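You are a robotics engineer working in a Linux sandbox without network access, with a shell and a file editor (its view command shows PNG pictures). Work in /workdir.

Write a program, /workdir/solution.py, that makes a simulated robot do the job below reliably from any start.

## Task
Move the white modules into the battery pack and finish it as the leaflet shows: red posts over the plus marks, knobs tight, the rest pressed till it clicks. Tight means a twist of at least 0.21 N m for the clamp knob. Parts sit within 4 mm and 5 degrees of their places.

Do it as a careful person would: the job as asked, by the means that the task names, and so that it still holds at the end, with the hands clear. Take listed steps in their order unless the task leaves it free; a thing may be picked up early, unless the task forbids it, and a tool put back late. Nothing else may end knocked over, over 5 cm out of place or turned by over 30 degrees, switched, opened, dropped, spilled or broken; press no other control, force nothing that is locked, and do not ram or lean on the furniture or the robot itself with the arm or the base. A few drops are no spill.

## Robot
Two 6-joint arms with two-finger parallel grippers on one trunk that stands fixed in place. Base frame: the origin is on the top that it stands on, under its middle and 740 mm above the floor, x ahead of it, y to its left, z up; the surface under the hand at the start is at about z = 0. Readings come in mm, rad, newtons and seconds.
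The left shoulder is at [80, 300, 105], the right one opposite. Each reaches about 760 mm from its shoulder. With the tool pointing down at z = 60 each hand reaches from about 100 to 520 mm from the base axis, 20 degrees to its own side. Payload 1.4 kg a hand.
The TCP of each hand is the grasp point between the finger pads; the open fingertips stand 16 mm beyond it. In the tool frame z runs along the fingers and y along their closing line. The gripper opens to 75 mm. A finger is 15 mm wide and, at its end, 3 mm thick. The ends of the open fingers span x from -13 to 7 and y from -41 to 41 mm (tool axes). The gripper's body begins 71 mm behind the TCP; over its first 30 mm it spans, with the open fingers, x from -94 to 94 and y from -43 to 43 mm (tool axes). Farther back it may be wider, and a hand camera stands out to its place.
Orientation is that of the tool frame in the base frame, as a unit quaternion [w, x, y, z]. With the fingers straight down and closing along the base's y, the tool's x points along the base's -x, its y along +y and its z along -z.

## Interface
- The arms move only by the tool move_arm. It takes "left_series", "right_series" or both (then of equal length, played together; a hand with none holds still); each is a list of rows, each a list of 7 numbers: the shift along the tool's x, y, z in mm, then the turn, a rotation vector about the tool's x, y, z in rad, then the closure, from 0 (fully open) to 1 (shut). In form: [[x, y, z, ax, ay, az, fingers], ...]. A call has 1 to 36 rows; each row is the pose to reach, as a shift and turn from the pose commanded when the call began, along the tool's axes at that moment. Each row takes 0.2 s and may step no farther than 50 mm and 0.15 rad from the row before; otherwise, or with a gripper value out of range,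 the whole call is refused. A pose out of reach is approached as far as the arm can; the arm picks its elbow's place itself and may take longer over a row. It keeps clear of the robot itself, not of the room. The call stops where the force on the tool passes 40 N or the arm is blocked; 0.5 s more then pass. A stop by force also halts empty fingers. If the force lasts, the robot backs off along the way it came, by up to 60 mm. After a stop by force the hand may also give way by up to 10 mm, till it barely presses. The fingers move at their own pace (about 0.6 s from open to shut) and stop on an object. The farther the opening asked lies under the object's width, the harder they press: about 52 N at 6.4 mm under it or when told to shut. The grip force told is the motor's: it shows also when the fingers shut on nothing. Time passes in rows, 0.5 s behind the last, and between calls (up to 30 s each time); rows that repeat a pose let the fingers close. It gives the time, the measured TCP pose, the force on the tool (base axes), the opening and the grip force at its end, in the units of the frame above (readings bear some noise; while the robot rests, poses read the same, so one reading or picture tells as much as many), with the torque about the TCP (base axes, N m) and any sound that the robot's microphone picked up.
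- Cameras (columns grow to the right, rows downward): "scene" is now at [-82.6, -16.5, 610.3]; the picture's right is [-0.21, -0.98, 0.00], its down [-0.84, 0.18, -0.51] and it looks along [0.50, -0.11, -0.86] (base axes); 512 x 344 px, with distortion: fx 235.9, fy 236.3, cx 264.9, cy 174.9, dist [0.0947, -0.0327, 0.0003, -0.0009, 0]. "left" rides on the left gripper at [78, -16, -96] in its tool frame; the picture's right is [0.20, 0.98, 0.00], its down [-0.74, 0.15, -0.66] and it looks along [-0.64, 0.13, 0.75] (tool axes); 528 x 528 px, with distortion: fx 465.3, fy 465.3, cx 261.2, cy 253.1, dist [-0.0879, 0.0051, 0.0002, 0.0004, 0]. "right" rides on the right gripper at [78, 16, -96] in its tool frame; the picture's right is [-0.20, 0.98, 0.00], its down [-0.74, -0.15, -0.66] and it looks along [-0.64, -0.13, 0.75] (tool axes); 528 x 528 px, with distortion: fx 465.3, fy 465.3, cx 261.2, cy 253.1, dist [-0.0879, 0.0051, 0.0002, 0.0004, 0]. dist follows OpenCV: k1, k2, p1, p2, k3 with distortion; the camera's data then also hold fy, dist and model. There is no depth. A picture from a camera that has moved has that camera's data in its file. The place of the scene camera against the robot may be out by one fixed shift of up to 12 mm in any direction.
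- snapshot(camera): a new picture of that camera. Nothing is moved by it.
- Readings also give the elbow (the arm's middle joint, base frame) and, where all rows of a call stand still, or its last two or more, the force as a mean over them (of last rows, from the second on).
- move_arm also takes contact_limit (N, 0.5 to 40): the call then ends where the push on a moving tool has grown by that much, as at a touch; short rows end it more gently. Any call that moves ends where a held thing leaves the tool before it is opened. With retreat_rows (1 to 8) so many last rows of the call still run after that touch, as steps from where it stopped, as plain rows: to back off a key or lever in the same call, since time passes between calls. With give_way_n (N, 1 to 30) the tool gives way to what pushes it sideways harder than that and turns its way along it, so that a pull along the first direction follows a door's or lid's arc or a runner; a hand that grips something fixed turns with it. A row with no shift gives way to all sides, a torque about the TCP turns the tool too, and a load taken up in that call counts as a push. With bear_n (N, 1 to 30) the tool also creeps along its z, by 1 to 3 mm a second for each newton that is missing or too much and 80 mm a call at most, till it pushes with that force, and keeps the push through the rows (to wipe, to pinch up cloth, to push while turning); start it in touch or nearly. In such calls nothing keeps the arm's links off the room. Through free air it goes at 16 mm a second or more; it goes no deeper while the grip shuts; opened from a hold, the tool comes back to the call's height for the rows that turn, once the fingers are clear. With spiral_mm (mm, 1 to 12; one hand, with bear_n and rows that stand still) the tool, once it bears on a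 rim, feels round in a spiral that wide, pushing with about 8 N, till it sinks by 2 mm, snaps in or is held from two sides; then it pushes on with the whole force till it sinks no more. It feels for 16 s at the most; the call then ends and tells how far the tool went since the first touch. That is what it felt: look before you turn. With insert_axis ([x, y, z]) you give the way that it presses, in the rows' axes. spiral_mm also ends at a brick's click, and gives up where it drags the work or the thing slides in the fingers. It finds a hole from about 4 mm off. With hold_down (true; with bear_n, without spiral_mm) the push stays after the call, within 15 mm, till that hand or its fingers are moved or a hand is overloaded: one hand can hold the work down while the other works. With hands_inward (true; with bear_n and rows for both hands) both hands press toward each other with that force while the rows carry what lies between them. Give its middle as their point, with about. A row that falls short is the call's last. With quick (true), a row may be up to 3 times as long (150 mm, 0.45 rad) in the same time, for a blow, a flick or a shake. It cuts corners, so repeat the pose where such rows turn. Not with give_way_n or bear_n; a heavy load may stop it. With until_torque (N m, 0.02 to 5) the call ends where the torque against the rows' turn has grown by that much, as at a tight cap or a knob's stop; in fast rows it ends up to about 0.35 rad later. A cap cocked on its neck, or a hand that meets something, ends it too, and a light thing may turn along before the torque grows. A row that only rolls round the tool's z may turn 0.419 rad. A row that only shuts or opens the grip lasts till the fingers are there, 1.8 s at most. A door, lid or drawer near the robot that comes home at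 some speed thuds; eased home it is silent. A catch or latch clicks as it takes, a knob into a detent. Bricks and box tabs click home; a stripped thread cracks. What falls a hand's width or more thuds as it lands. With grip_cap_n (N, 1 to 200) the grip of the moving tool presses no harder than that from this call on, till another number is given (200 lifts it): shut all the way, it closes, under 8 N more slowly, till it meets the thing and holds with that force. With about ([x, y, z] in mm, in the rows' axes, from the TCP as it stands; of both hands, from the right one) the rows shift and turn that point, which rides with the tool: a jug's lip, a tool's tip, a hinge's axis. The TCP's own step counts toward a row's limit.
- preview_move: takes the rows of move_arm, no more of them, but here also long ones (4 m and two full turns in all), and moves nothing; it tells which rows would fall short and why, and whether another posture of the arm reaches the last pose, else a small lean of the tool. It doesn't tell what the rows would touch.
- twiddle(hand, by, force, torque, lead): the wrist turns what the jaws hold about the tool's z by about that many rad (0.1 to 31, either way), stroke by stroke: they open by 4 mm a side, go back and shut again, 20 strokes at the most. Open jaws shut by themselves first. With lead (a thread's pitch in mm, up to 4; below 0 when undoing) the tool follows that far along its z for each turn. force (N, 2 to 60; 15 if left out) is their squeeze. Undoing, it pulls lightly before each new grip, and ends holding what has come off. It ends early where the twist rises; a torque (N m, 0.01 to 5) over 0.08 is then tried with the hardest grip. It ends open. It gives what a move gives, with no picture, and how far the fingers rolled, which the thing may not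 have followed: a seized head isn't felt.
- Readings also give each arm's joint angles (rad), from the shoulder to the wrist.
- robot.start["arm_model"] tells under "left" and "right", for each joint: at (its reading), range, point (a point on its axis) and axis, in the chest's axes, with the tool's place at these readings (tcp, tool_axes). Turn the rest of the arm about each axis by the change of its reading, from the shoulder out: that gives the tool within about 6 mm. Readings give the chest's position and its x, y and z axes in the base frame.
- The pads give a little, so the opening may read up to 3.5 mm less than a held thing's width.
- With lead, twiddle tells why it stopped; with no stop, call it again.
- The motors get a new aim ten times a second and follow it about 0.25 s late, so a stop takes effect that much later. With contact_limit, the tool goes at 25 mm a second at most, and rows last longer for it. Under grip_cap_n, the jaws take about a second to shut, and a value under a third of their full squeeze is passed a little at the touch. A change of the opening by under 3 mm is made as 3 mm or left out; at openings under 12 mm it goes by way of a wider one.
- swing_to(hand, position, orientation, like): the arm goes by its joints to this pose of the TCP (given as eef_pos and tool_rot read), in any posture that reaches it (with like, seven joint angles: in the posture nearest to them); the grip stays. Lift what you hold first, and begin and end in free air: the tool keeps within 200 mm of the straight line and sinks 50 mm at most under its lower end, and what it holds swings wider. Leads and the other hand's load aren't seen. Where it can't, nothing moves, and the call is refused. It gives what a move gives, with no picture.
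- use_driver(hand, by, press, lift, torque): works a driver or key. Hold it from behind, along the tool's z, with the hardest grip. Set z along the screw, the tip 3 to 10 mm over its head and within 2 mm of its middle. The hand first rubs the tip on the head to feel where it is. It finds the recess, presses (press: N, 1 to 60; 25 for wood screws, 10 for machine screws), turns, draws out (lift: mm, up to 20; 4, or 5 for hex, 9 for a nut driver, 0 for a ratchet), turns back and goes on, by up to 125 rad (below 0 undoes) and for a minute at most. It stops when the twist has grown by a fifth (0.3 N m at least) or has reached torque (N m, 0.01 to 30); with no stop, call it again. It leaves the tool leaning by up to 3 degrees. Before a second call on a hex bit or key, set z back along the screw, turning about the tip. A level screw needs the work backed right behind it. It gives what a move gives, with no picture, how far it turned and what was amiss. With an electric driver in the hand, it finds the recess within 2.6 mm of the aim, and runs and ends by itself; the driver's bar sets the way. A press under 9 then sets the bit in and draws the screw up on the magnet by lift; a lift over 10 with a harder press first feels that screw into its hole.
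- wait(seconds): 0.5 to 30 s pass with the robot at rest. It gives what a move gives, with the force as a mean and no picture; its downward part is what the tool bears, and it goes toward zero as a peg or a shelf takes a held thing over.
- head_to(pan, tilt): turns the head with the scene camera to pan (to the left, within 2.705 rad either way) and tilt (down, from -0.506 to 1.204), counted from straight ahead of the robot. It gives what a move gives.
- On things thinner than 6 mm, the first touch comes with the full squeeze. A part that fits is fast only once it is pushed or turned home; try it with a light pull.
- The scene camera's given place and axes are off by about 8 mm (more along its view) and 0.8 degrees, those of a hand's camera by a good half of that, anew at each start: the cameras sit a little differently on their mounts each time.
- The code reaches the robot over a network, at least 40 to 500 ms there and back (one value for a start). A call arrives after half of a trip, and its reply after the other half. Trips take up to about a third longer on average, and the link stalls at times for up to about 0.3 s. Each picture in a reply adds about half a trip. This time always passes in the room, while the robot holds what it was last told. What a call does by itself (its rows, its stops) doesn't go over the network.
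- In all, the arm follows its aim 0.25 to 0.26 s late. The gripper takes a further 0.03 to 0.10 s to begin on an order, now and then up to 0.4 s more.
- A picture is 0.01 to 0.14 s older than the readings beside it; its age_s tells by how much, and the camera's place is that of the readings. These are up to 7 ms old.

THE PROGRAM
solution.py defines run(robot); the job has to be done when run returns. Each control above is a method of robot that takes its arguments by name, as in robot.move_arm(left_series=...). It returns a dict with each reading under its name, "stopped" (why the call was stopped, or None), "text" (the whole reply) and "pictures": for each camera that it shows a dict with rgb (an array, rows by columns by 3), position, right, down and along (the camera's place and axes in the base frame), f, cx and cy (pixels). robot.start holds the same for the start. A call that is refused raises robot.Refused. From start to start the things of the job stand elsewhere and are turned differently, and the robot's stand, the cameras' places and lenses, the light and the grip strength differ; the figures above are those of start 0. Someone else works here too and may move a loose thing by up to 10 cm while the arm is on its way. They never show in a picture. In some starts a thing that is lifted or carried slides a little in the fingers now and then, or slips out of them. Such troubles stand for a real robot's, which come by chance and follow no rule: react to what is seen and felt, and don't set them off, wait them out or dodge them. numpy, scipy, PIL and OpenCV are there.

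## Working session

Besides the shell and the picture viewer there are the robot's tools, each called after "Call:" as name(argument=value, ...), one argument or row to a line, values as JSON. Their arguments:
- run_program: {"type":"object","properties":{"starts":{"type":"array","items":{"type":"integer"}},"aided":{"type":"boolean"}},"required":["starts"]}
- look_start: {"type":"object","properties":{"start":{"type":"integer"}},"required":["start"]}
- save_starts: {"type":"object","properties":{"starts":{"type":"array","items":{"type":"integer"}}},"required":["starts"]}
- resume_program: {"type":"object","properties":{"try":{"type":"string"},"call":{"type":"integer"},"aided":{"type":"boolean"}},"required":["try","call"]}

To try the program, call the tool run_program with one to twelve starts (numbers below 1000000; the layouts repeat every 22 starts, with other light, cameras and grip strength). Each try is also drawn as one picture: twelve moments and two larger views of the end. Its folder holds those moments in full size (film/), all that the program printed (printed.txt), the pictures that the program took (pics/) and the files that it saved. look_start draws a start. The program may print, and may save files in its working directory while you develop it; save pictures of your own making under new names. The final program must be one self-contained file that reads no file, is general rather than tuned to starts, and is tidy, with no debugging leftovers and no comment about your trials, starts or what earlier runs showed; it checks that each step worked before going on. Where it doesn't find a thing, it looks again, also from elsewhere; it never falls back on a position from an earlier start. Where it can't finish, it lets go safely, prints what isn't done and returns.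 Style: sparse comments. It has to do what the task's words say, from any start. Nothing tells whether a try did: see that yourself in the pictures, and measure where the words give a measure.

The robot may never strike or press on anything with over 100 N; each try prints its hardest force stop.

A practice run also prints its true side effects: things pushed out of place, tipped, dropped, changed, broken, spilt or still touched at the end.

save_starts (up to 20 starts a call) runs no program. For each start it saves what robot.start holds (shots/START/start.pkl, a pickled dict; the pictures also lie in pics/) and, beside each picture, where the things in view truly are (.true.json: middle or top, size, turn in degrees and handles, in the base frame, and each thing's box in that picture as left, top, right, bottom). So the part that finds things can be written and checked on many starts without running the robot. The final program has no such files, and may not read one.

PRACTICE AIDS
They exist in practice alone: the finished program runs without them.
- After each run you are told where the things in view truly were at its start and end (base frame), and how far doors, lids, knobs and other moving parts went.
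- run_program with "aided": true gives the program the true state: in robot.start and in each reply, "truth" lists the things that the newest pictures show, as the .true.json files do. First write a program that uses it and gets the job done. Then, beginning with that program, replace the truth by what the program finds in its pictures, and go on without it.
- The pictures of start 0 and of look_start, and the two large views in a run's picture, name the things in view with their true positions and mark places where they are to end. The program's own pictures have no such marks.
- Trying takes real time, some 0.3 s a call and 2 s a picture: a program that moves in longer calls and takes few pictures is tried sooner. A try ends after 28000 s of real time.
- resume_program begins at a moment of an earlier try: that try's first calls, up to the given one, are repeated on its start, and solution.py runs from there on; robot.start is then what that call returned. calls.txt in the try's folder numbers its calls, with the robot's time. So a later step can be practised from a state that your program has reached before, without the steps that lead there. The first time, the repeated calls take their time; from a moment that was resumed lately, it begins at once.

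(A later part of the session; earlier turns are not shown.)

```bash
cd /workdir && cat src/g_arm.py src/h_plan.py
```

```text
# Driving an arm: its joints are soft and stick, so each is led by what it is expected to trail.

STIFFNESS = np.array([80.0, 80.0, 80.0, 10.0, 10.0, 10.0])
LEAD = np.array([0.0, 0.0, 0.0, 0.6, 0.6, 0.5])
AIM_NOISE = spread(0.55, 0.115)
FULL_GAP = 75.0


class Trouble(Exception):
    pass


class NoWay(Trouble):
    pass


class Lag:
    """Learns how far each joint rests short of its command, by its load and the way it moved last."""

    def __init__(self):
        self.x = np.zeros((6, 6))
        self.x[:, 2] = np.array([0.45, 0.9, 1.1, 1.35, 1.05, 0.75]) * DEG
        self.x[1:3, 3] = 0.02 * DEG
        sd = np.column_stack([np.full(6, 0.25), 3 / STIFFNESS, [0.15, 0.35, 0.35, 0.35, 0.3, 0.25], 3 / STIFFNESS,
                              np.full(6, 0.1), np.full(6, 0.08)]) * DEG
        self.local = sd[:, 4:]
        self.P = np.array([np.diag(row ** 2) for row in sd])
        self.at = np.zeros(6)

    @staticmethod
    def terms(weight, way):
        return np.column_stack([np.ones(6), weight, way, way * np.abs(weight), np.ones(6), way])

    def expected(self, weight, way):
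        return np.sum(self.x * self.terms(weight, way), axis=1)

    def learn(self, q, weight, way, lag, noise):
        keep, self.at = math.exp(-np.abs(q - self.at).max() / 0.6 - 0.02), q
        fade = np.array([1, 1, 1, 1, keep, keep])
        self.x *= fade
        self.P *= np.outer(fade, fade)
        self.P[:, [4, 5], [4, 5]] += self.local ** 2 * (1 - keep ** 2)
        for j in np.flatnonzero(way):
            h = self.terms(weight, way)[j]
            gain, miss = self.P[j] @ h, lag[j] - h @ self.x[j]
            variance = h @ gain + noise[j]
            variance *= max(1.0, abs(miss) / (2 * math.sqrt(variance)))
            self.x[j] += gain * miss / variance
            self.P[j] -= np.outer(gain, gain) / variance


def within_limits(q):
    return np.clip(q, Q_LOW + (0.01, 0.01, 0.4, 0.01, 0.01, 0.01), Q_HIGH - 0.01)


def eased(count):
    t = np.arange(1, count + 1) / count
    return t * t * (3 - 2 * t)


def ways_along(path):
    """The way in which each joint is to be led in each row of a path, and how far it goes after its last turn."""
    way, extreme, turn, ways = np.zeros(6), path[0], path[0], []
    for q in list(path[2:]) + [path[-1]]:
        moved = q - extreme
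        turning = (np.abs(moved) > 0.06 * DEG) & (np.sign(moved) != way)
        way, turn = np.where(turning, np.sign(moved), way), np.where(turning, extreme, turn)
        extreme = np.where(moved * way > 0, q, extreme)
        ways.append(way)
    return np.array(ways), np.where(turn == path[0], np.inf, np.abs(extreme - turn))


class Arm:
    def __init__(self, robot, world, hand):
        self.robot, self.world, self.hand = robot, world, hand
        self.posture, self.lag = world.arms[hand], Lag()
        self.closure, self.push, self.push_at = 0.0, 0.0, np.zeros(3)
        self.sounds, self.other, self.adrift = [], None, False
        self.read(robot.start)
        self.command = self.reading

    def read(self, reply):
        self.reading = pose(reply[self.hand + "_eef_pos"], from_quat(reply[self.hand + "_tool_rot"]))
        self.posture.q = ik(self.hand, self.reading)[0]
        self.posture.gap = float(reply[self.hand + "_finger_gap"])
        self.torque = np.array(reply[self.hand + "_torque"], float)

    def call(self, name, **arguments):
        reply = getattr(self.robot, name)(**arguments)
        self.read(reply)
        self.other.read(reply)
        if reply.get("heard"):
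            self.sounds.append(str(reply["heard"]))
        return reply

    def heard(self, *words):
        return any(word in sound for sound in self.sounds for word in words)

    @property
    def tool(self):
        return self.world.tool(self.hand)

    def anchor(self):
        """Makes the commanded pose a known one, after a call that has left it unknown."""
        self.push, self.posture.push = 0.0, np.zeros(6)
        T = fk(self.hand, self.led(self.posture.q, np.zeros(6), 0.0)[0])
        self.command, self.adrift = T, False
        try:
            self.call("swing_to", hand=self.hand, position=T[:3, 3].tolist(), orientation=to_quat(T[:3, :3]),
                      like=joints_as_read(self.hand, self.posture.q))
        except self.robot.Refused:
            self.adrift = True

    def led(self, q, way, push):
        """The command under which the joints rest at q, pushing down with that force."""
        frames = chain(self.hand, q)
        own, weight = own_weight(frames), self.posture.weight(frames)
        exerted = torque_of(frames, apply(frames[-1], self.push_at), np.array([0, 0, -push]))
        return q + self.lag.expected(weight, way) + (exerted + own - weight) / STIFFNESS, weight, exerted

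    def send(self, commands, **limits):
        """Gives True where one of the limits has ended the move."""
        poses = [self.command]
        for target in commands:
            T = fk(self.hand, within_limits(target))
            parts = int(max(np.linalg.norm(T[:3, 3] - poses[-1][:3, 3]) / 46, angle_between(T, poses[-1]) / 0.135)) + 1
            poses += [blend(poses[-1], T, k / parts) for k in range(1, parts + 1)]
        for first in range(1, len(poses), 36):
            steps = [inv(self.command) @ T for T in poses[first:first + 36]]
            rows = [[*D[:3, 3].tolist(), *rotvec(D[:3, :3]).tolist(), self.closure] for D in steps]
            reply = self.call("move_arm", **{self.hand + "_series": rows}, **limits)
            self.command = poses[first:first + 36][-1]
            short = any("out of reach" in key for key in reply)
            if reply["stopped"] or short:
                self.anchor()
            if reply["stopped"] and limits:
                return True
            if reply["stopped"]:
                raise Trouble(f"the {self.hand} arm was stopped: {reply['stopped']}")
        return False

    def follow(self, path, push=0.0, touching=False, **limits):
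        """Takes the joints through a path of readings, while the downward push goes over to that force."""
        count = max(len(path), math.ceil(abs(push - self.push) / 4))
        path = np.array([self.posture.q] + list(path) + [path[-1]] * (count - len(path) + 2))
        pushes = self.push + (push - self.push) * np.minimum(np.arange(1, len(path)) / count, 1)
        ways, run = ways_along(path)
        commands = [self.led(q, way, force)[0] + LEAD * step
                    for q, way, force, step in zip(path[1:], ways, pushes, np.diff(path, axis=0))]
        resting, weight, exerted = self.led(path[-1], np.zeros(6), push)
        touching = touching or push or self.push
        self.push, self.posture.push = push, exerted
        if self.send(commands + ([] if push else [resting]), **limits):
            return True
        self.posture.way = np.where(ways[-1] != 0, ways[-1], self.posture.way)
        if not touching:
            if np.linalg.norm(fk(self.hand, within_limits(path[-1]))[:3, 3] - self.reading[:3, 3]) > 22:
                self.relax()
                raise Trouble(f"the {self.hand} arm is held up")
            LAGS.append((self.hand, self.posture.held and (self.posture.held.kind.name, apply(self.posture.held.T, self.posture.held.shape.middle)), path[-1], self.posture.q, ways[-1], run, self.led(path[-1], ways[-1], 0)[0], len(path))) #dbg
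            inverse = np.linalg.pinv(jacobian(chain(self.hand, path[-1])))
            lag = self.lag.expected(weight, ways[-1]) + path[-1] - self.posture.q
            self.lag.learn(path[-1], weight, ways[-1] * (run > 0.5 * DEG), lag, inverse ** 2 @ AIM_NOISE ** 2 + (0.05 * DEG) ** 2)
        return False

    def joints_for(self, T):
        return self.world.joints_for(self.hand, T, self.posture.way)

    def line(self, A, B, step=20.0):
        count = math.ceil(1.5 * max(np.linalg.norm(B[:3, 3] - A[:3, 3]) / step, angle_between(A, B) / 0.08))
        return [self.joints_for(blend(A, B, s)) for s in eased(max(count, 3))]

    def move(self, T, step=20.0, **how):
        return self.follow(self.line(self.tool, T, step), **how)

    def miss(self, T, points):
        """How far points that ride with the tool are from their places at pose T; height counts for less."""
        return float(np.linalg.norm((apply(self.tool, points) - apply(T, points)) * (1, 1, 0.5), axis=1).max())

    def settle(self, T, points, within, tries=5):
        for attempt in range(tries):
            if self.miss(T, points) < within * (1 + 0.15 * attempt):
                break
            self.move(T, 10)
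        return self.miss(T, points)

    def relax(self):
        self.follow([self.posture.q], touching=True)

    def holds(self, width):
        return self.closure == 1 and -5 < self.posture.gap - width < 4.5

    def grip(self, gap):
        self.closure = float(np.clip(1 - gap / FULL_GAP, 0, 1))
        reply = self.call("move_arm", **{self.hand + "_series": [[0.0] * 6 + [self.closure]]})
        if reply["stopped"]:
            self.anchor()


# Planning: room for the arm, paths, and the grasps and stopovers that bring a part to its place.

ROOMY, HEADROOM, LEAST_MARGIN = 15.0, 88.0, 0.04
READY = np.array([0.0, -0.35, 1.55, 1.25, 0.0, 0.0])


class Stop:
    """A place for a part; mouth is the height over it at which the part meets the rim of what takes it."""

    def __init__(self, where, turn=0.0, mouth=0.0, base=None, seat=None, cost=0.0):
        self.where, self.turn, self.mouth, self.base, self.seat, self.cost = where, turn, mouth, base, seat, cost

    def pose(self, rise=0.0):
        return shifted(self.where() @ flat(0, 0, self.turn), (0, 0, rise))


def berth(hand, tools, q, gaps):
    """How far the hand, at these poses, stays outside the room that the robot keeps clear about itself."""
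    fingers = np.vstack([FINGER_BALLS * (1, s, 1, 1) for s in BOTH])
    balls = np.vstack([fingers, HAND_BALLS * (1, SIDE[hand], 1, 1)])
    P = np.einsum("nij,kj->nki", tools[:, :3, :3], balls[:, :3]) + tools[:, None, :3, 3]
    P[:, :4] += np.sign(fingers[:, 1:2]) * (np.reshape(gaps, (-1, 1)) / 2 * tools[:, :3, 1])[:, None]
    shoulder = Rotation.from_euler("ZY", q[:, :2]).as_matrix()
    origin = arm_foot(hand) + np.column_stack([20 * np.cos(q[:, 0]), 20 * np.sin(q[:, 0]), np.full(len(q), 105)])
    least = np.full(len(q), np.inf)
    for points, rods in ((P, FIXED_RODS), ((P - origin[:, None]) @ shoulder, SHOULDER_RODS)):
        for a, b, radius in rods:
            along = np.subtract(b, a)
            off = points - a - np.clip((points - a) @ along / (along @ along), 0, 1)[..., None] * along
            least = np.minimum(least, (np.linalg.norm(off, axis=-1) - balls[:, 3]).min(1) - radius)
    return least


def turns_of(kind):
    return np.arange(0, 2 * math.pi - 0.01, kind.period if kind.period > 1 else math.pi / 6)


class Planner:
    def __init__(self, world, ground):
        self.world, self.ground = world, ground

    def offset(self, hand):
        return self.world.x[self.world.at[hand]][OFFSET]

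    def margin(self, hand, T):
        return ik(hand, T, self.offset(hand))[1]

    def obstacles(self, hand=None, without=None):
        found = [(t.shape, t.T) for t in self.world.things if not t.hand and t is not without] + [(TRUNK, np.eye(4))]
        for other in HANDS if hand else ():
            if other != hand:
                arm = self.world.arms[other]
                frames = chain(other, arm.q + self.offset(other))
                found += [(LINKS[0], frames[0])] + list(zip(BERTHS, frames))[1:]
                found += [(arm.held.shape, self.world.where(arm.held))] if arm.held else []
        return found

    @staticmethod
    def room_for(shape, T, obstacles, most=ROOMY):
        return min([most] + [gap_between(shape, T, other, at, most) for other, at in obstacles])

    @staticmethod
    def hand_parts(T, gap, held):
        return [(fingers_shape(round(gap)), T, 0), (CASING, T, 2)] + ([(held.shape, T @ held.T, 0)] if held else [])

    def lowest(self, T, gap, held):
        return min(apply(at, shape.hull)[:, 2].min() - extra for shape, at, extra in self.hand_parts(T, gap, held))

    def room(self, hand, T, gap, obstacles, held=None, most=ROOMY):
        """The least distance of arm, hand and load from the table and the obstacles; the bulkier parts need more."""
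        q = ik(hand, T)[0]
        frames = chain(hand, q)
        least = min(most, self.lowest(T, gap, held), berth(hand, T[None], q[None], gap)[0] - 3)
        for shape, at, extra in self.hand_parts(T, gap, held):
            least = self.room_for(shape, at, obstacles, least + extra) - extra
        if held:
            least = self.room_for(held.shape, T @ held.T, list(zip(LINKS, frames))[:2], least)
        for shape, at in list(zip(LINKS, frames))[2:]:
            least = min(least, apply(at, shape.hull)[:, 2].min() - 8, self.room_for(shape, at, obstacles, least + 8) - 8)
        return least

    def opening(self, hand, T, width, obstacles):
        """The gap to open to at a grasp, and the room that is then left on the fingers' tighter side."""
        best = (-np.inf, FULL_GAP)
        for gap in np.minimum(width + np.array([20, 14, 10, 7]), FULL_GAP):
            if (gap - width) / 2 > best[0]:
                best = max(best, (min(self.room(hand, T, gap, obstacles, most=8), (gap - width) / 2), float(gap)))
        return best[::-1]

    def clear_rise(self, thing, T):
        obstacles = self.obstacles(without=thing)
        rises = (h for h in range(20, 120, 8) if self.room_for(thing.shape, shifted(T, (0, 0, h)), obstacles) > 7)
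        return next(rises, 120)

    def raised(self, hand, q, height):
        """A posture with the tool at that height: straight up as far as that goes, then by the shoulder."""
        T = fk(hand, q)
        for z in np.arange(T[2, 3] + 10, height + 5, 10):
            higher, margin = ik(hand, shifted(T, (0, 0, z - T[2, 3])))
            if margin < 0.08:
                break
            q = higher
        while fk(hand, q)[2, 3] < height - 6 and q[1] > -1.2:
            q = q - (0, 0.02, 0, 0, 0, 0)
        return q

    def detours(self, hand, start, goal):
        """Postures to go by, the plainest first."""
        low = max(fk(hand, q)[2, 3] for q in (start, goal))
        yield []
        ups = [[self.raised(hand, q, low + h) for q in (start, goal)] for h in (0, 25, 55, 90, 140, 200)]
        yield from ups
        tucked = [np.concatenate([q[:1], READY[1:5], q[5:]]) for q in (start, goal)]
        yield from ([up[0], *tucked, up[1]] for up in ups[2:5:2])
        yield tucked
        rng = self.world.rng
        for _ in range(150):
            ends = [((start, goal), *ups)[k][side] for side, k in enumerate(rng.integers(0, 4, 2))]
            between = np.clip(ends + rng.normal(size=(2, 6)) * (0.5, 0.3, 0.4, 0.4, 0.3, 0.6), Q_LOW + 0.45, Q_HIGH - 0.1)
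            yield [ends[0], *between[rng.random(2) < 0.65], ends[1]]

    def path(self, hand, goal):
        """Rows of joint readings from where the arm is to the readings goal, high enough for what may have been moved."""
        arm, obstacles = self.world.arms[hand], self.obstacles(hand)

        def survey(q):
            T = self.world.arm_pose(hand, q, arm.way)
            return self.room(hand, T, arm.gap, obstacles, arm.held), self.lowest(T, arm.gap, arm.held), T[:3, 3]

        rooms, heights, ends = map(np.array, zip(survey(arm.q), survey(goal)))
        best = (np.inf, None)
        for count, between in enumerate(self.detours(hand, arm.q, goal)):
            rows, lack = rows_through(hand, [arm.q, *between, goal]), 0.0
            for q in rows[:-1]:
                room, height, at = survey(q)
                far = np.linalg.norm(ends - at, axis=1)
                lack = max(lack, min(ROOMY - 1, *(rooms - 2 + 0.2 * far)) - room, 0.2 * (min(HEADROOM, *(heights - 6 + 0.6 * far)) - height))
                lack = lack if room > min(7, *(rooms - 2 + 0.05 * far)) else np.inf
                if lack >= best[0]:
                    break
            best = min(best, (lack, rows), key=lambda option: option[0])
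            if best[0] <= 0.3 * max(count - 8, 0):
                return best[1]
        raise NoWay(f"no free way for the {hand} arm")

    def spots(self, thing, most=32):
        """Free places on the table, the roomiest first."""
        size = np.sort(thing.shape.high - thing.shape.low)[1] / 2
        room = self.ground.room(self.obstacles(without=thing))
        cells = self.ground.points
        usable = (room > size + 14) & (cells[..., 0] > 70) & (cells[..., 0] < 540) & (np.abs(cells[..., 1]) < 560)
        merit = np.where(usable, np.minimum(room - size, 70) - 0.12 * np.abs(cells[..., 1]), -np.inf)
        found = []
        while len(found) < most and np.isfinite(merit.max()):
            found.append(cells[np.unravel_index(merit.argmax(), merit.shape)])
            merit[np.linalg.norm(cells - found[-1], axis=-1) < 65] = -np.inf
        return found

    def table_stops(self, thing):
        """Places on the table, with the part lying as it is laid out or, less safely, standing on its foot."""
        rests = thing.kind.rests
        ways = [(rests[0], 0.0)] + [(rests[-1], 2.5)] * (thing.kind in (MONITOR, PLUG))
        return [Stop(lambda T=flat(*spot[:2], yaw) @ rest: T, cost=cost) for spot in self.spots(thing) for rest, cost in ways
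                for yaw in np.arange(12) * math.pi / 6]

    def costs(self, tools, grasps, rises, margins):
        """For each pose of a part, hand and grasp: how awkward it is, by the arm's limits and the tool's lean."""
        lean = np.arccos(np.clip(-tools[..., 2, 2], -1, 1))
        lowest = np.minimum((tools[..., 2, :3] @ CASING.hull.T).min(-1) - 3, (tools[..., 2, :3] @ fingers_shape(40).hull.T).min(-1))
        base = np.where((lean < 1.12) & (lowest + tools[..., 2, 3] > 0.5), 1.5 * lean ** 2 + [g.cost for g in grasps], np.inf)
        above = tools.copy()
        above[..., 2, 3] += np.array(rises)[:, None]
        gaps, costs = np.broadcast_to([g.span + 10 for g in grasps], lean.shape), []
        for hand in HANDS:
            q, margin = ik(hand, tools, self.offset(hand))
            margin = np.minimum(margin, self.margin(hand, above) + 0.02)
            cost = np.where(margin > margins, base + 30 * np.maximum(0.3 - margin, 0) ** 2 + 60 * np.maximum(0.085 - margin, 0), np.inf)
            near = np.isfinite(cost) & (tools[..., 0, 3] < 330)
            if near.any():
                clear = berth(hand, tools[near], q[near], gaps[near])
                cost[near] += np.where(clear > 4, np.maximum(22 - clear, 0) ** 2 / 90, np.inf)
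            costs.append(cost)
        return np.stack(costs, 1)

    def makeshifts(self, thing, shunned, most=30):
        """Grasps off the middle or askew by which a part that lies badly can be taken at all."""
        grasps = [Grasp(g.T, g.width, g.cost + 1 + (skew / 0.2) ** 2, skew, thing.T[2, :3])
                  for g in thing.kind.grasps + thing.kind.makeshifts for skew in fan(0.42, 0.14)]
        cost = self.costs(np.array([[thing.T @ g.entry for g in grasps]]), grasps, [12], LEAST_MARGIN)[0] + aversion(grasps, shunned)
        obstacles, found = self.obstacles(without=thing), []
        for k in np.argsort(cost, axis=None)[:min(np.isfinite(cost).sum(), 400)]:
            hand, grasp = HANDS[k // len(grasps)], grasps[k % len(grasps)]
            if len(found) < most and self.opening(hand, thing.T @ grasp.entry, grasp.span, obstacles)[1] > 0.8:
                found.append(grasp)
        return found

    def drag(self, thing, shunned):
        """Hand, grasp over its far edge and shift by which a part that is out of reach can be drawn nearer, if there are any."""
        up, obstacles = thing.T[2, :3], self.obstacles(without=thing)
        grasps = [Grasp(shifted(g.T, -up * abs(tilt) * g.width / 7), g.width, g.cost + (tilt / 0.25) ** 2, tilt, np.cross(g.T[:3, 1], up), 12)
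                  for g in thing.kind.makeshifts if g.T[:3, 2] @ up < -0.75 for tilt in fan(0.6, 0.1)]
        cost = self.costs(np.array([[thing.T @ g.entry for g in grasps]]), grasps, [12], LEAST_MARGIN)[0] + aversion(grasps, shunned)
        for k in np.argsort(cost, axis=None)[:min(np.isfinite(cost).sum(), 300)]:
            hand, grasp = HANDS[k // len(grasps)], grasps[k % len(grasps)]
            T, inward = thing.T @ grasp.entry, unit((arm_foot(hand) - thing.T[:3, 3]) * (1, 1, 0))
            if self.opening(hand, T, grasp.span, obstacles)[1] > 0.8:
                shifts = [np.zeros(3)]
                for turn in (0, 0.4, -0.4, 0.8, -0.8):
                    for shift in np.arange(10, 121, 10)[:, None] * (rz(turn) @ inward):
                        if self.room_for(thing.shape, shifted(thing.T, shift), obstacles) < min(10, self.room_for(thing.shape, thing.T, obstacles)) or \
                                self.margin(hand, shifted(T, shift)) < LEAST_MARGIN or self.room(hand, shifted(T, shift), grasp.span + 7, obstacles) < 0.8:
                            break
                        shifts.append(shift)
                shift = max(shifts, key=lambda shift: shift @ inward)
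                if shift @ inward > 25:
                    return hand, grasp, shift
        return None

    def route(self, thing, goals, stopovers=(), shunned=()):
        """The cheapest way to one of the goals: its cost, and hand, grasp and stop of its first leg; None if there is none."""
        best = self.search(thing, goals, [], shunned)
        if best is None or best[0] > 4:
            stopovers = list(stopovers) + self.table_stops(thing)
            best = self.search(thing, goals, stopovers, shunned)
            if not thing.hand and (best is None or best[0] > 6):
                best = self.search(thing, goals, stopovers, shunned, self.makeshifts(thing, shunned)) or best
        return best

    def search(self, thing, goals, stopovers, shunned, makeshifts=()):
        plain, ends = len(thing.kind.grasps), slice(1, 1 + len(goals))
        grasps = thing.kind.grasps + ([Grasp(inv(thing.T), thing.width)] if thing.hand else list(makeshifts))
        stops = [None] + goals + stopovers
        poses = [self.world.where(thing)] + [stop.pose() for stop in stops[1:]]
        tools = np.array(poses)[:, None] @ np.array([g.T for g in grasps])
        tools[0] = poses[0] @ np.array([g.entry for g in grasps])
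        rises = [12] + [self.clear_rise(thing, goals[0].pose())] * len(goals) + [25 + stop.mouth for stop in stopovers]
        margins = np.full(tools.shape[:2], 0.085)
        margins[0] = margins[:, plain:] = LEAST_MARGIN
        puts = self.costs(tools, grasps, rises, margins)
        puts[0] += aversion(grasps, shunned)
        if thing.kind is KNOB:
            for k, hand in enumerate(HANDS):
                puts[ends, k] += 25 * (1 + tools[ends, :, 2, 2]).clip(0) ** 0.5 + (ik(hand, tools[ends])[0][..., 5] + 1.6).clip(0)
        picks = puts.copy()
        picks[1:, :, plain:] = np.inf
        puts[1:] += np.array([stop.cost for stop in stops[1:]])[:, None, None]
        if thing.hand:
            puts[ends, :, -1] += 5 * thing.setbacks ** 2
            picks[0] = np.inf
            picks[0, HANDS.index(thing.hand), -1] = 0
        else:
            puts[[bool(stop and stop.base) for stop in stops], :, plain:] = np.inf
        picks, puts = picks.reshape(len(stops), -1), puts.reshape(len(stops), -1)
        obstacles, checked = self.obstacles(without=thing), {(0, picks[0].argmin())} if thing.hand else set()
        for _ in range(900):
            total, legs = cheapest(picks, puts, len(goals))
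            if not np.isfinite(total):
                return None
            touched = {(node, label) for start, label, stop in legs for node in (start, stop)}
            if checked.issuperset(touched):
                _, label, stop = legs[0]
                return total, HANDS[label // len(grasps)], grasps[label % len(grasps)], stops[stop]
            for node, label in touched - checked:
                checked.add((node, label))
                hand, k = HANDS[label // len(grasps)], label % len(grasps)
                room = self.opening(hand, tools[node, k], grasps[k].width if node else grasps[k].span, obstacles)[1]
                more = 0.15 * max(6 - room, 0) if room > (-0.5 if thing.hand and k == plain else 0.8) else np.inf
                if node > len(goals) and not stops[node].base:
                    more += 2 * (room < 3)
                    if self.room_for(thing.shape, poses[node], obstacles) < 12:
                        puts[node] = np.inf
                picks[node, label] += more
                puts[node, label] += more
        return None

    def view_pose(self, hand, target, distance, aside=0.0):
        """A free pose of the tool from which its camera sees a point, from about that far and that far round."""
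        other = next(name for name in HANDS if name != hand)
        screens = [(TRUNK, np.eye(4)), (CASING, self.world.tool(other))] + list(zip(LINKS, chain(other, self.world.arms[other].q)))
        arm, mount, obstacles = self.world.arms[hand], self.world.mount(hand), self.obstacles(hand)
        bearing = math.atan2(*(target - arm_foot(hand))[1::-1])
        eye, sight = mount[:3, 3], mount[:3, :3] @ unit((0, -0.2, 1))
        grid = np.meshgrid(fan(3.0, 0.3), fan(0.75, 0.15), fan(0.6, 0.3), (0.7, 0.85, 1, 1.2, 1.5))
        turn, lean, tilt, farther = (values.ravel() for values in grid)
        tools = np.tile(np.eye(4), (len(turn), 1, 1))
        tools[:, :3, :3] = Rotation.from_euler("ZYX", np.column_stack([bearing + turn, math.pi - lean, tilt])).as_matrix()
        tools[:, :3, 3] = target - np.einsum("nij,nj->ni", tools[:, :3, :3], eye + sight * distance * farther[:, None])
        q, margins = ik(hand, tools, self.offset(hand))
        costs = np.abs(turn - aside) + 1.5 * np.abs(lean + 0.3) + 3 * np.abs(farther - 1) + 2 * np.abs(tilt)
        usable = np.flatnonzero((margins > 0.1) & (q[:, 0] * SIDE[hand] > -1.75) & (tools[:, 2, 3] > HEADROOM + 30))
        for k in usable[np.argsort(costs[usable])][:300]:
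            line = np.linspace(apply(tools[k], eye), target, 20)[:-1]
            own = list(zip(LINKS, chain(hand, q[k])))[:2]
            if all(shape.distance(apply(inv(at), line), 15) > 8 for shape, at in screens + own) and \
                    self.room(hand, tools[k], arm.gap, obstacles, arm.held, 30) > 25:
                return tools[k]
        return None


def aversion(grasps, shunned):
    """For each hand and grasp: a cost for being like those that have failed."""
    return np.array([[sum(2.5 * math.exp(-angle_between(failed.entry, g.entry) / 0.3) for by, failed in shunned if by == hand)
                      for g in grasps] for hand in HANDS])


def cheapest(picks, puts, goals, stopover=3.0):
    """The cheapest chain of at most four legs from node 0 to one of the next nodes: its cost and (start, label, stop) of each."""
    labels = np.arange(picks.shape[1])
    to = puts[1:1 + goals].argmin(0) + 1
    values, steps = [puts[to, labels]], [(to, None)]
    for _ in range(3 * (len(picks) > 1 + goals)):
        onward = picks + values[-1]
        onward[:1 + goals] = np.inf
        through = puts + onward.min(1)[:, None] + stopover
        to = through.argmin(0)
        values.append(through[to, labels])
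        steps.append((to, onward.argmin(1)))
    totals = picks[0] + np.array(values)
    depth, label = np.unravel_index(totals.argmin(), totals.shape)
    legs, start = [], 0
    for to, following in steps[depth::-1]:
        legs.append((start, label, to[label]))
        start, label = to[label], None if following is None else following[to[label]]
    return float(totals.min()), legs


def rows_through(hand, postures):
    """Joint readings, row by row, along straight lines between postures, slowing down at each."""
    rows = []
    for a, b in zip(postures, postures[1:]):
        poses = [fk(hand, a + s * (b - a)) for s in np.linspace(0, 1, 6)]
        length = sum(max(np.linalg.norm(B[:3, 3] - A[:3, 3]) / 36, angle_between(A, B) / 0.11) for A, B in zip(poses, poses[1:]))
        count = math.ceil(length) + 3
        speed = np.minimum(np.minimum(np.arange(count) + 1, count - np.arange(count) - 0.5), 3)
        rows += [a + s * (b - a) for s in np.cumsum(speed) / speed.sum()] if length > 0.01 else []
    return rows or [postures[-1]]
```

```bash
cd /workdir && cat src/i_cell.py src/j_job.py
```

```text
# Both arms and the cameras together: getting about, and finding what is on the table.

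PARKED = np.array([1.35, -0.05, 1.0, 1.3, 0.0, 0.0])


class Cell:
    def __init__(self, robot):
        self.robot, self.world = robot, World()
        self.arms = {hand: Arm(robot, self.world, hand) for hand in HANDS}
        self.arms["left"].other, self.arms["right"].other = self.arms["right"], self.arms["left"]
        self.eyes = Eyes(robot, self.world)
        self.planner = Planner(self.world, self.eyes.ground)
        self.parked = set()

    @property
    def chassis(self):
        return self.world.all(CHASSIS)[0]

    def go(self, hand, q):
        self.arms[hand].follow(self.planner.path(hand, q))
        if self.arms[hand].adrift:
            self.arms[hand].anchor()

    def park(self, hand):
        if hand not in self.parked:
            self.go(hand, PARKED * (SIDE[hand], 1, 1, 1, 1, 1))
            self.parked.add(hand)

    def take_up(self, hand):
        """Makes a hand the working one, with the other out of its way."""
        self.park(self.arms[hand].other.hand)
        self.parked.discard(hand)
        return self.arms[hand]

    def travel(self, hand, T):
        self.go(hand, self.take_up(hand).joints_for(T))

    def nearer_hand(self, point):
        return "left" if point[1] > 0 else "right"

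    def look_at(self, point, distance=330.0, aside=0.0, hands=HANDS):
        """Looks at a point with a hand's camera; gives the things that fit, or None where there is no such view."""
        point = np.asarray(point, float)
        for hand in sorted(hands, key=lambda hand: hand != self.nearer_hand(point)):
            if np.linalg.norm(point - arm_foot(hand)) < 900:
                self.take_up(hand)
                T = self.planner.view_pose(hand, point, distance, aside)
                with contextlib.suppress(NoWay):
                    if T is not None:
                        self.travel(hand, T)
                        return self.eyes.look(hand)
        return None

    def scan(self, pans=(0.0, 0.6, -0.6), tilt=1.0):
        for hand in HANDS:
            self.park(hand)
        for pan in pans:
            self.robot.head_to(pan=pan, tilt=tilt)
            self.eyes.look("scene")

    def lift_clear(self):
        """Raises both hands from where they start, straight up."""
        for hand, arm in self.arms.items():
            arm.follow(rows_through(hand, [arm.posture.q, self.planner.raised(hand, arm.posture.q, 240)]))

    def calibrate(self, hand):
        middle = apply(self.chassis.T, (0, -24, 10))
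        toward = unit((arm_foot(hand) - middle) * (1, 1, 0)) * max(np.linalg.norm(arm_foot(hand) - middle) - 520, 0)
        for distance, aside in ((400, 0), (300, 0.9), (300, -0.9)):
            self.look_at(middle + toward, distance, aside, [hand])

    def search(self, kinds, patient=True, looks=30):
        """Follows up leads and looks over the table that nothing accounts for, till none of these kinds is missing."""
        eyes, ground = self.eyes, self.eyes.ground
        fresh = np.min([np.linalg.norm(ground.points - arm_foot(hand), axis=-1) for hand in HANDS], axis=0) < 740
        for leaflet in self.world.all(LEAFLET):
            x, y, _ = np.moveaxis(apply(inv(leaflet.T), ground.points), -1, 0)
            fresh &= (np.abs(x) > 235 + 0.4 * y) | (y < -15)
        lost = [eyes.last_seen.pop(kind) for kind in kinds if kind in eyes.last_seen]
        for count in range(looks if patient else 6 * len(lost)):
            wanted = set(kinds) & set(eyes.missing())
            if not wanted:
                break
            if count == 12:
                self.scan()
            eyes.leads = [(kind, T, score) for kind, T, score in eyes.leads if eyes.lacks(kind) and eyes.is_vacant(kind, T)]
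            leads = [3 * score * ground.near(apply(T, kind.shape.middle), 25) for kind, T, score in eyes.leads if kind in wanted]
            worth = np.max([0.6 * ground.unexplained(self.planner.obstacles()) + 0.01 * ground.outline] + leads, axis=0)
            worth = worth + sum(1.5 * ground.near(point, 130) * ground.outline for point in lost)
            place = ground.points[np.unravel_index((worth * fresh).argmax(), worth.shape)]
            fresh = fresh * (1 - 0.75 * ground.near(place, 80))
            self.look_at(place, 330, (0, 0.8, -0.8)[count % 3])
            dbg('search', [k.name for k in wanted], place) #dbg

    def survey(self):
        for hand in HANDS:
            self.world.fit(hand, self.eyes.view_of(hand, self.robot.start["pictures"][hand]), None)
        self.lift_clear()
        self.scan()
        if not self.world.all(CHASSIS):
            self.scan((0.3, -0.3), 0.85)
            self.search([CHASSIS])
        if not self.world.all(CHASSIS):
            raise Trouble("the chassis was not found")
        for hand in HANDS:
            self.calibrate(hand)
        self.search(KINDS, looks=12)


# Picking a part up and setting it down.

SLIDES = ((spread((0.3, 0.1, 0.3), (0.2, 0.6, 0.2)), 14), (spread((4, 0.5, 4), (1, 8, 1)), 30), (spread((8, 1, 8), (2, 20, 2)), 30))
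SEATED = spread((0.4, 0.4, 0.3), (0.3, 0.3, 0.3))
TRIES = ((0, 0), (0, 0), (0, 0), (2, 0), (-2, 0), (0, 0), (0, 2), (0, -2), (4, 0), (-4, 0))
FINGERTIPS = np.array([(0, -20, 10), (0, 20, 10)])


def key_points(kind):
    """Points on a part's foot that have to meet their places."""
    reach = {FRAME: (STUD, 0), LINK: (BAY / 2, 0), MODULE: (25, 58), SPACER: (0, 47), MONITOR: (20, 0), PLUG: (15, 0)}.get(kind, (0, 0))
    return np.array([(s * reach[0], s * reach[1], 0) for s in BOTH])


def heading(T):
    return yaw_of(T @ pose(R=ry(math.pi)))


def top_of(thing):
    return apply(thing.T, thing.shape.hull)[:, 2].max()


class Handler(Cell):
    def __init__(self, robot):
        super().__init__(robot)
        self.shunned = []

    @property
    def held(self):
        return next((thing for thing in self.world.things if thing.hand), None)

    def failed_grasps(self, thing):
        return [(hand, grasp) for who, hand, grasp in self.shunned if who is thing]

    def backed_off(self, hand, T, rise):
        """A pose that much higher, backed along the tool as far as the arm's reach allows."""
        back = -T[:3, 2] / max(-T[2, 2], 0.7)
        options = [shifted(T, rise * (s * back + (1 - s) * Z)) for s in (1, 0.5, 0, 1.5)]
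        return max(options, key=lambda option: min(self.planner.margin(hand, option), 0.12))

    def lift(self, hand, rise):
        arm = self.arms[hand]
        if self.planner.margin(hand, shifted(arm.tool, (0, 0, rise))) > 0.02:
            arm.move(shifted(arm.tool, (0, 0, rise)), 10, touching=True)
        else:
            arm.follow(rows_through(hand, [arm.posture.q, self.planner.raised(hand, arm.posture.q, arm.reading[2, 3] + rise + 6)]),
                       touching=True)

    def see_target(self, hand, thing, sd):
        self.world.loosen(thing.at, sd)
        if thing not in self.eyes.look(hand):
            if thing in self.world.things:
                self.eyes.lose(thing)
            raise Trouble(f"the {thing} is not where it was")

    def see_load(self, thing, others=()):
        """Fits the held thing, which may have slid, and the things that it is to meet."""
        hand, world = thing.hand, self.world
        if not self.arms[hand].holds(thing.width):
            raise Trouble(f"the {thing} has slipped")
        view, before = self.eyes.take(hand), world.P.copy()
        for doubt, gate in SLIDES:
            world.loosen(thing.at, doubt, thing.T[:3, 3])
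            was = thing.T #dbg
            if (world.fit(hand, view, thing, least=FITS, gate=gate) or 0) >= FITS:
                if gate > 14 or world.last_fit['share'] < 0.5: dbg('load', doubt[0], '%.2f %.1f' % (world.last_fit['share'], world.last_fit['surprise']), mmdeg(difference(thing.T, was))) #dbg
                break
        else:
            dbg('LOAD NOT SEEN') #dbg
            world.P = before
            world.loosen(thing.at, 3 * SLIDES[0][0], thing.T[:3, 3])
        self.eyes.track(hand, view, others)
        helper = self.arms[hand].other.hand
        if helper not in self.parked:
            was = inv(self.chassis.T) @ world.where(thing) #dbg
            world.loosen(thing.at, spread((1, 0, 1), (0, 0.5, 0)), thing.T[:3, 3])
            self.eyes.track(helper, self.eyes.take(helper), [*others, thing])
            dbg('helper', mmdeg(difference(inv(self.chassis.T) @ world.where(thing), was))) #dbg

    def bring_helper(self, thing):
        """Sets the other hand's camera where it sees the held thing from another side."""
        helper = self.arms[thing.hand].other.hand
        points = apply(self.world.where(thing), key_points(thing.kind))
        target = min(points, key=lambda point: np.linalg.norm(point - arm_foot(helper)))
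        across = math.atan2(*self.world.tool(thing.hand)[1::-1, 1]) - math.atan2(*(target - arm_foot(helper))[1::-1])
        T = self.planner.view_pose(helper, target, 230, wrap(across, math.pi))
        if T is not None:
            self.parked.discard(helper)
            with contextlib.suppress(NoWay):
                self.go(helper, self.arms[helper].joints_for(T))

    def take_hold(self, thing, hand, grasp):
        arm = self.take_up(hand)

        def tool_at(rise=0.0):
            return self.backed_off(hand, thing.T @ grasp.entry, rise)

        self.shunned.append((thing, hand, grasp))
        gap = self.planner.opening(hand, tool_at(), grasp.span, self.planner.obstacles(without=thing))[0]
        dbg('pick', thing, hand, 'lean %.0f gap %.0f' % (math.acos(-tool_at()[2, 2]) / DEG, gap), thing.T[:3, 3], '' if grasp in thing.kind.grasps else 'MAKESHIFT %s %.0f' % (apply(grasp.T, (0, 0, 10)), angle_between(grasp.T, grasp.entry) / DEG)) #dbg
        depth = top_of(thing) - apply(tool_at(), (0, 0, 16))[2]
        arm.closure = 1 - gap / FULL_GAP
        self.travel(hand, tool_at(depth + 35))
        self.see_target(hand, thing, spread((2, 2, 0), (0, 0, 2)))
        arm.move(tool_at(depth + 6))
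        self.see_target(hand, thing, spread((0.5, 0.5, 0), (0, 0, 0.5)))
        arm.settle(tool_at(depth + 6), FINGERTIPS, 0.3 * (gap - grasp.span), 3)
        arm.move(tool_at(), 10)
        self.eyes.track(hand, self.eyes.take(hand), [thing])
        if arm.miss(tool_at(), FINGERTIPS) > 7 or not arm.settle(tool_at(), FINGERTIPS, 1.3, 3) < 4:
            raise Trouble(f"the fingers do not get round the {thing}")
        off = mmdeg(difference(inv(tool_at()) @ arm.tool, np.eye(4))) #dbg
        arm.grip(0)
        dbg('at grasp', off, 'gap', arm.posture.gap, grasp.width) #dbg

    def draw_nearer(self, thing, hand, grasp, shift):
        arm = self.arms[hand]
        self.take_hold(thing, hand, grasp)
        before = arm.tool
        arm.move(shifted(before, shift), 8, touching=True)
        arm.grip(min(grasp.span + 14, FULL_GAP))
        thing.T = shifted(thing.T, (arm.tool - before)[:3, 3] * (1, 1, 0))
        arm.move(shifted(arm.tool, 55 * -arm.tool[:3, 2]), 10, touching=True)
        self.see_target(hand, thing, spread((12, 12, 0), (0, 0, 12)))

    def pick(self, thing, hand, grasp):
        arm, world, rise = self.arms[hand], self.world, self.planner.clear_rise(thing, thing.T)
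        self.take_hold(thing, hand, grasp)
        if not arm.holds(grasp.width):
            world.loosen(thing.at, spread((4, 4, 0), (0, 0, 6)))
            raise Trouble(f"the {thing} was missed")
        world.attach(thing, hand, grasp)
        if grasp not in thing.kind.grasps:
            world.loosen(thing.at, spread((2, 0.5, 2), (3, 4, 3)), thing.T[:3, 3])
            thing.setbacks, rise = 1, rise + 15
        self.lift(hand, rise)
        self.see_load(thing)
        self.shunned.pop()

    def height_over(self, thing, stop):
        return apply(inv(stop.pose()) @ self.world.where(thing), key_points(thing.kind))[:, 2].max()

    def enter(self, thing, stop, has_entered):
        """Lowers the held thing onto a stop, looking and aiming anew till it has gone in."""
        hand, world = thing.hand, self.world
        arm = self.take_up(hand)
        beside = [t for t in world.things if t is stop.base or stop.seat and t.kind.mass and not t.loose]

        def tool_at(rise):
            return stop.pose(rise) @ inv(thing.T)

        def off(): #dbg
            return mmdeg(difference(inv(stop.pose()) @ world.where(thing), np.eye(4))) #dbg
        dbg('put', thing, stop.seat and stop.seat.local[:3, 3], 'lean %.0f' % (math.acos(-tool_at(0)[2, 2]) / DEG), stop.pose()[:3, 3]) #dbg
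        self.travel(hand, tool_at(self.planner.clear_rise(thing, stop.pose()) + 8))
        self.see_load(thing, beside)
        arm.push_at = apply(thing.T, thing.shape.middle)
        for attempt, (ahead, aside) in enumerate(TRIES):
            if self.planner.margin(hand, tool_at(0)) < 0.01 or self.planner.opening(hand, tool_at(0), thing.width, self.planner.obstacles())[1] < -2:
                raise Trouble(f"the {thing} has shifted in the fingers")
            aim = rz(heading(arm.tool)) @ (ahead, aside, 0)
            arm.move(shifted(tool_at(stop.mouth + 5), aim), 10)
            if attempt == (thing.kind is not FRAME) and stop.base:
                self.bring_helper(thing)
            self.see_load(thing, beside)
            if stop.base:
                arm.settle(shifted(tool_at(stop.mouth + 3), aim), apply(thing.T, key_points(thing.kind)), 0.8)
            over = off() #dbg
            arm.sounds.clear()
            arm.move(shifted(tool_at(-1), aim), 6, push=3)
            dbg('over', over, 'down', off(), arm.sounds) #dbg
            if has_entered():
                return
        raise Trouble(f"the {thing} does not go in")

    def put(self, thing, stop):
        self.enter(thing, stop, lambda: not stop.base or self.height_over(thing, stop) < min(stop.mouth - 3, 8))
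        self.let_go(thing, stop)

    def let_go(self, thing, stop):
        hand, world = thing.hand, self.world
        arm = self.take_up(hand)
        gap = self.planner.opening(hand, arm.tool, thing.width, self.planner.obstacles())[0]
        if stop.seat:
            world.detach(thing, stop.pose(), SEATED, world.place(stop.base))
            thing.loose = False
        elif stop.base:
            world.detach(thing, stop.pose(), 2 * SEATED, world.place(stop.base))
        else:
            off = difference(world.where(thing), stop.pose()) * (1, 1, 0, 0, 0, 1)
            world.detach(thing, nudged(stop.pose(), off), spread((2, 2, 0.3), (0.5, 0.5, 2)), world.place(thing))
        arm.relax()
        arm.grip(gap)
        arm.move(self.backed_off(hand, arm.tool, top_of(thing) - apply(arm.tool, (0, 0, 16))[2] + 25), 10)

    def recover(self):
        """After a mishap: finds out what the hands still hold, and lifts them clear."""
        for hand, arm in self.arms.items():
            thing = arm.posture.held
            if hand in self.parked:
                continue
            if thing and not arm.holds(thing.width):
                self.world.detach(thing, self.world.where(thing), SEATED, None)
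                self.eyes.lose(thing)
            with contextlib.suppress(Trouble):
                if arm.push:
                    arm.relax()
                if arm.closure == 1 and not arm.posture.held:
                    arm.grip(arm.posture.gap + 12)
                load = arm.posture.held
                lowest = apply(self.world.where(load), load.shape.hull)[:, 2].min() if load else arm.tool[2, 3] - 16
                if lowest < 115:
                    self.lift(hand, 125 - lowest)
```

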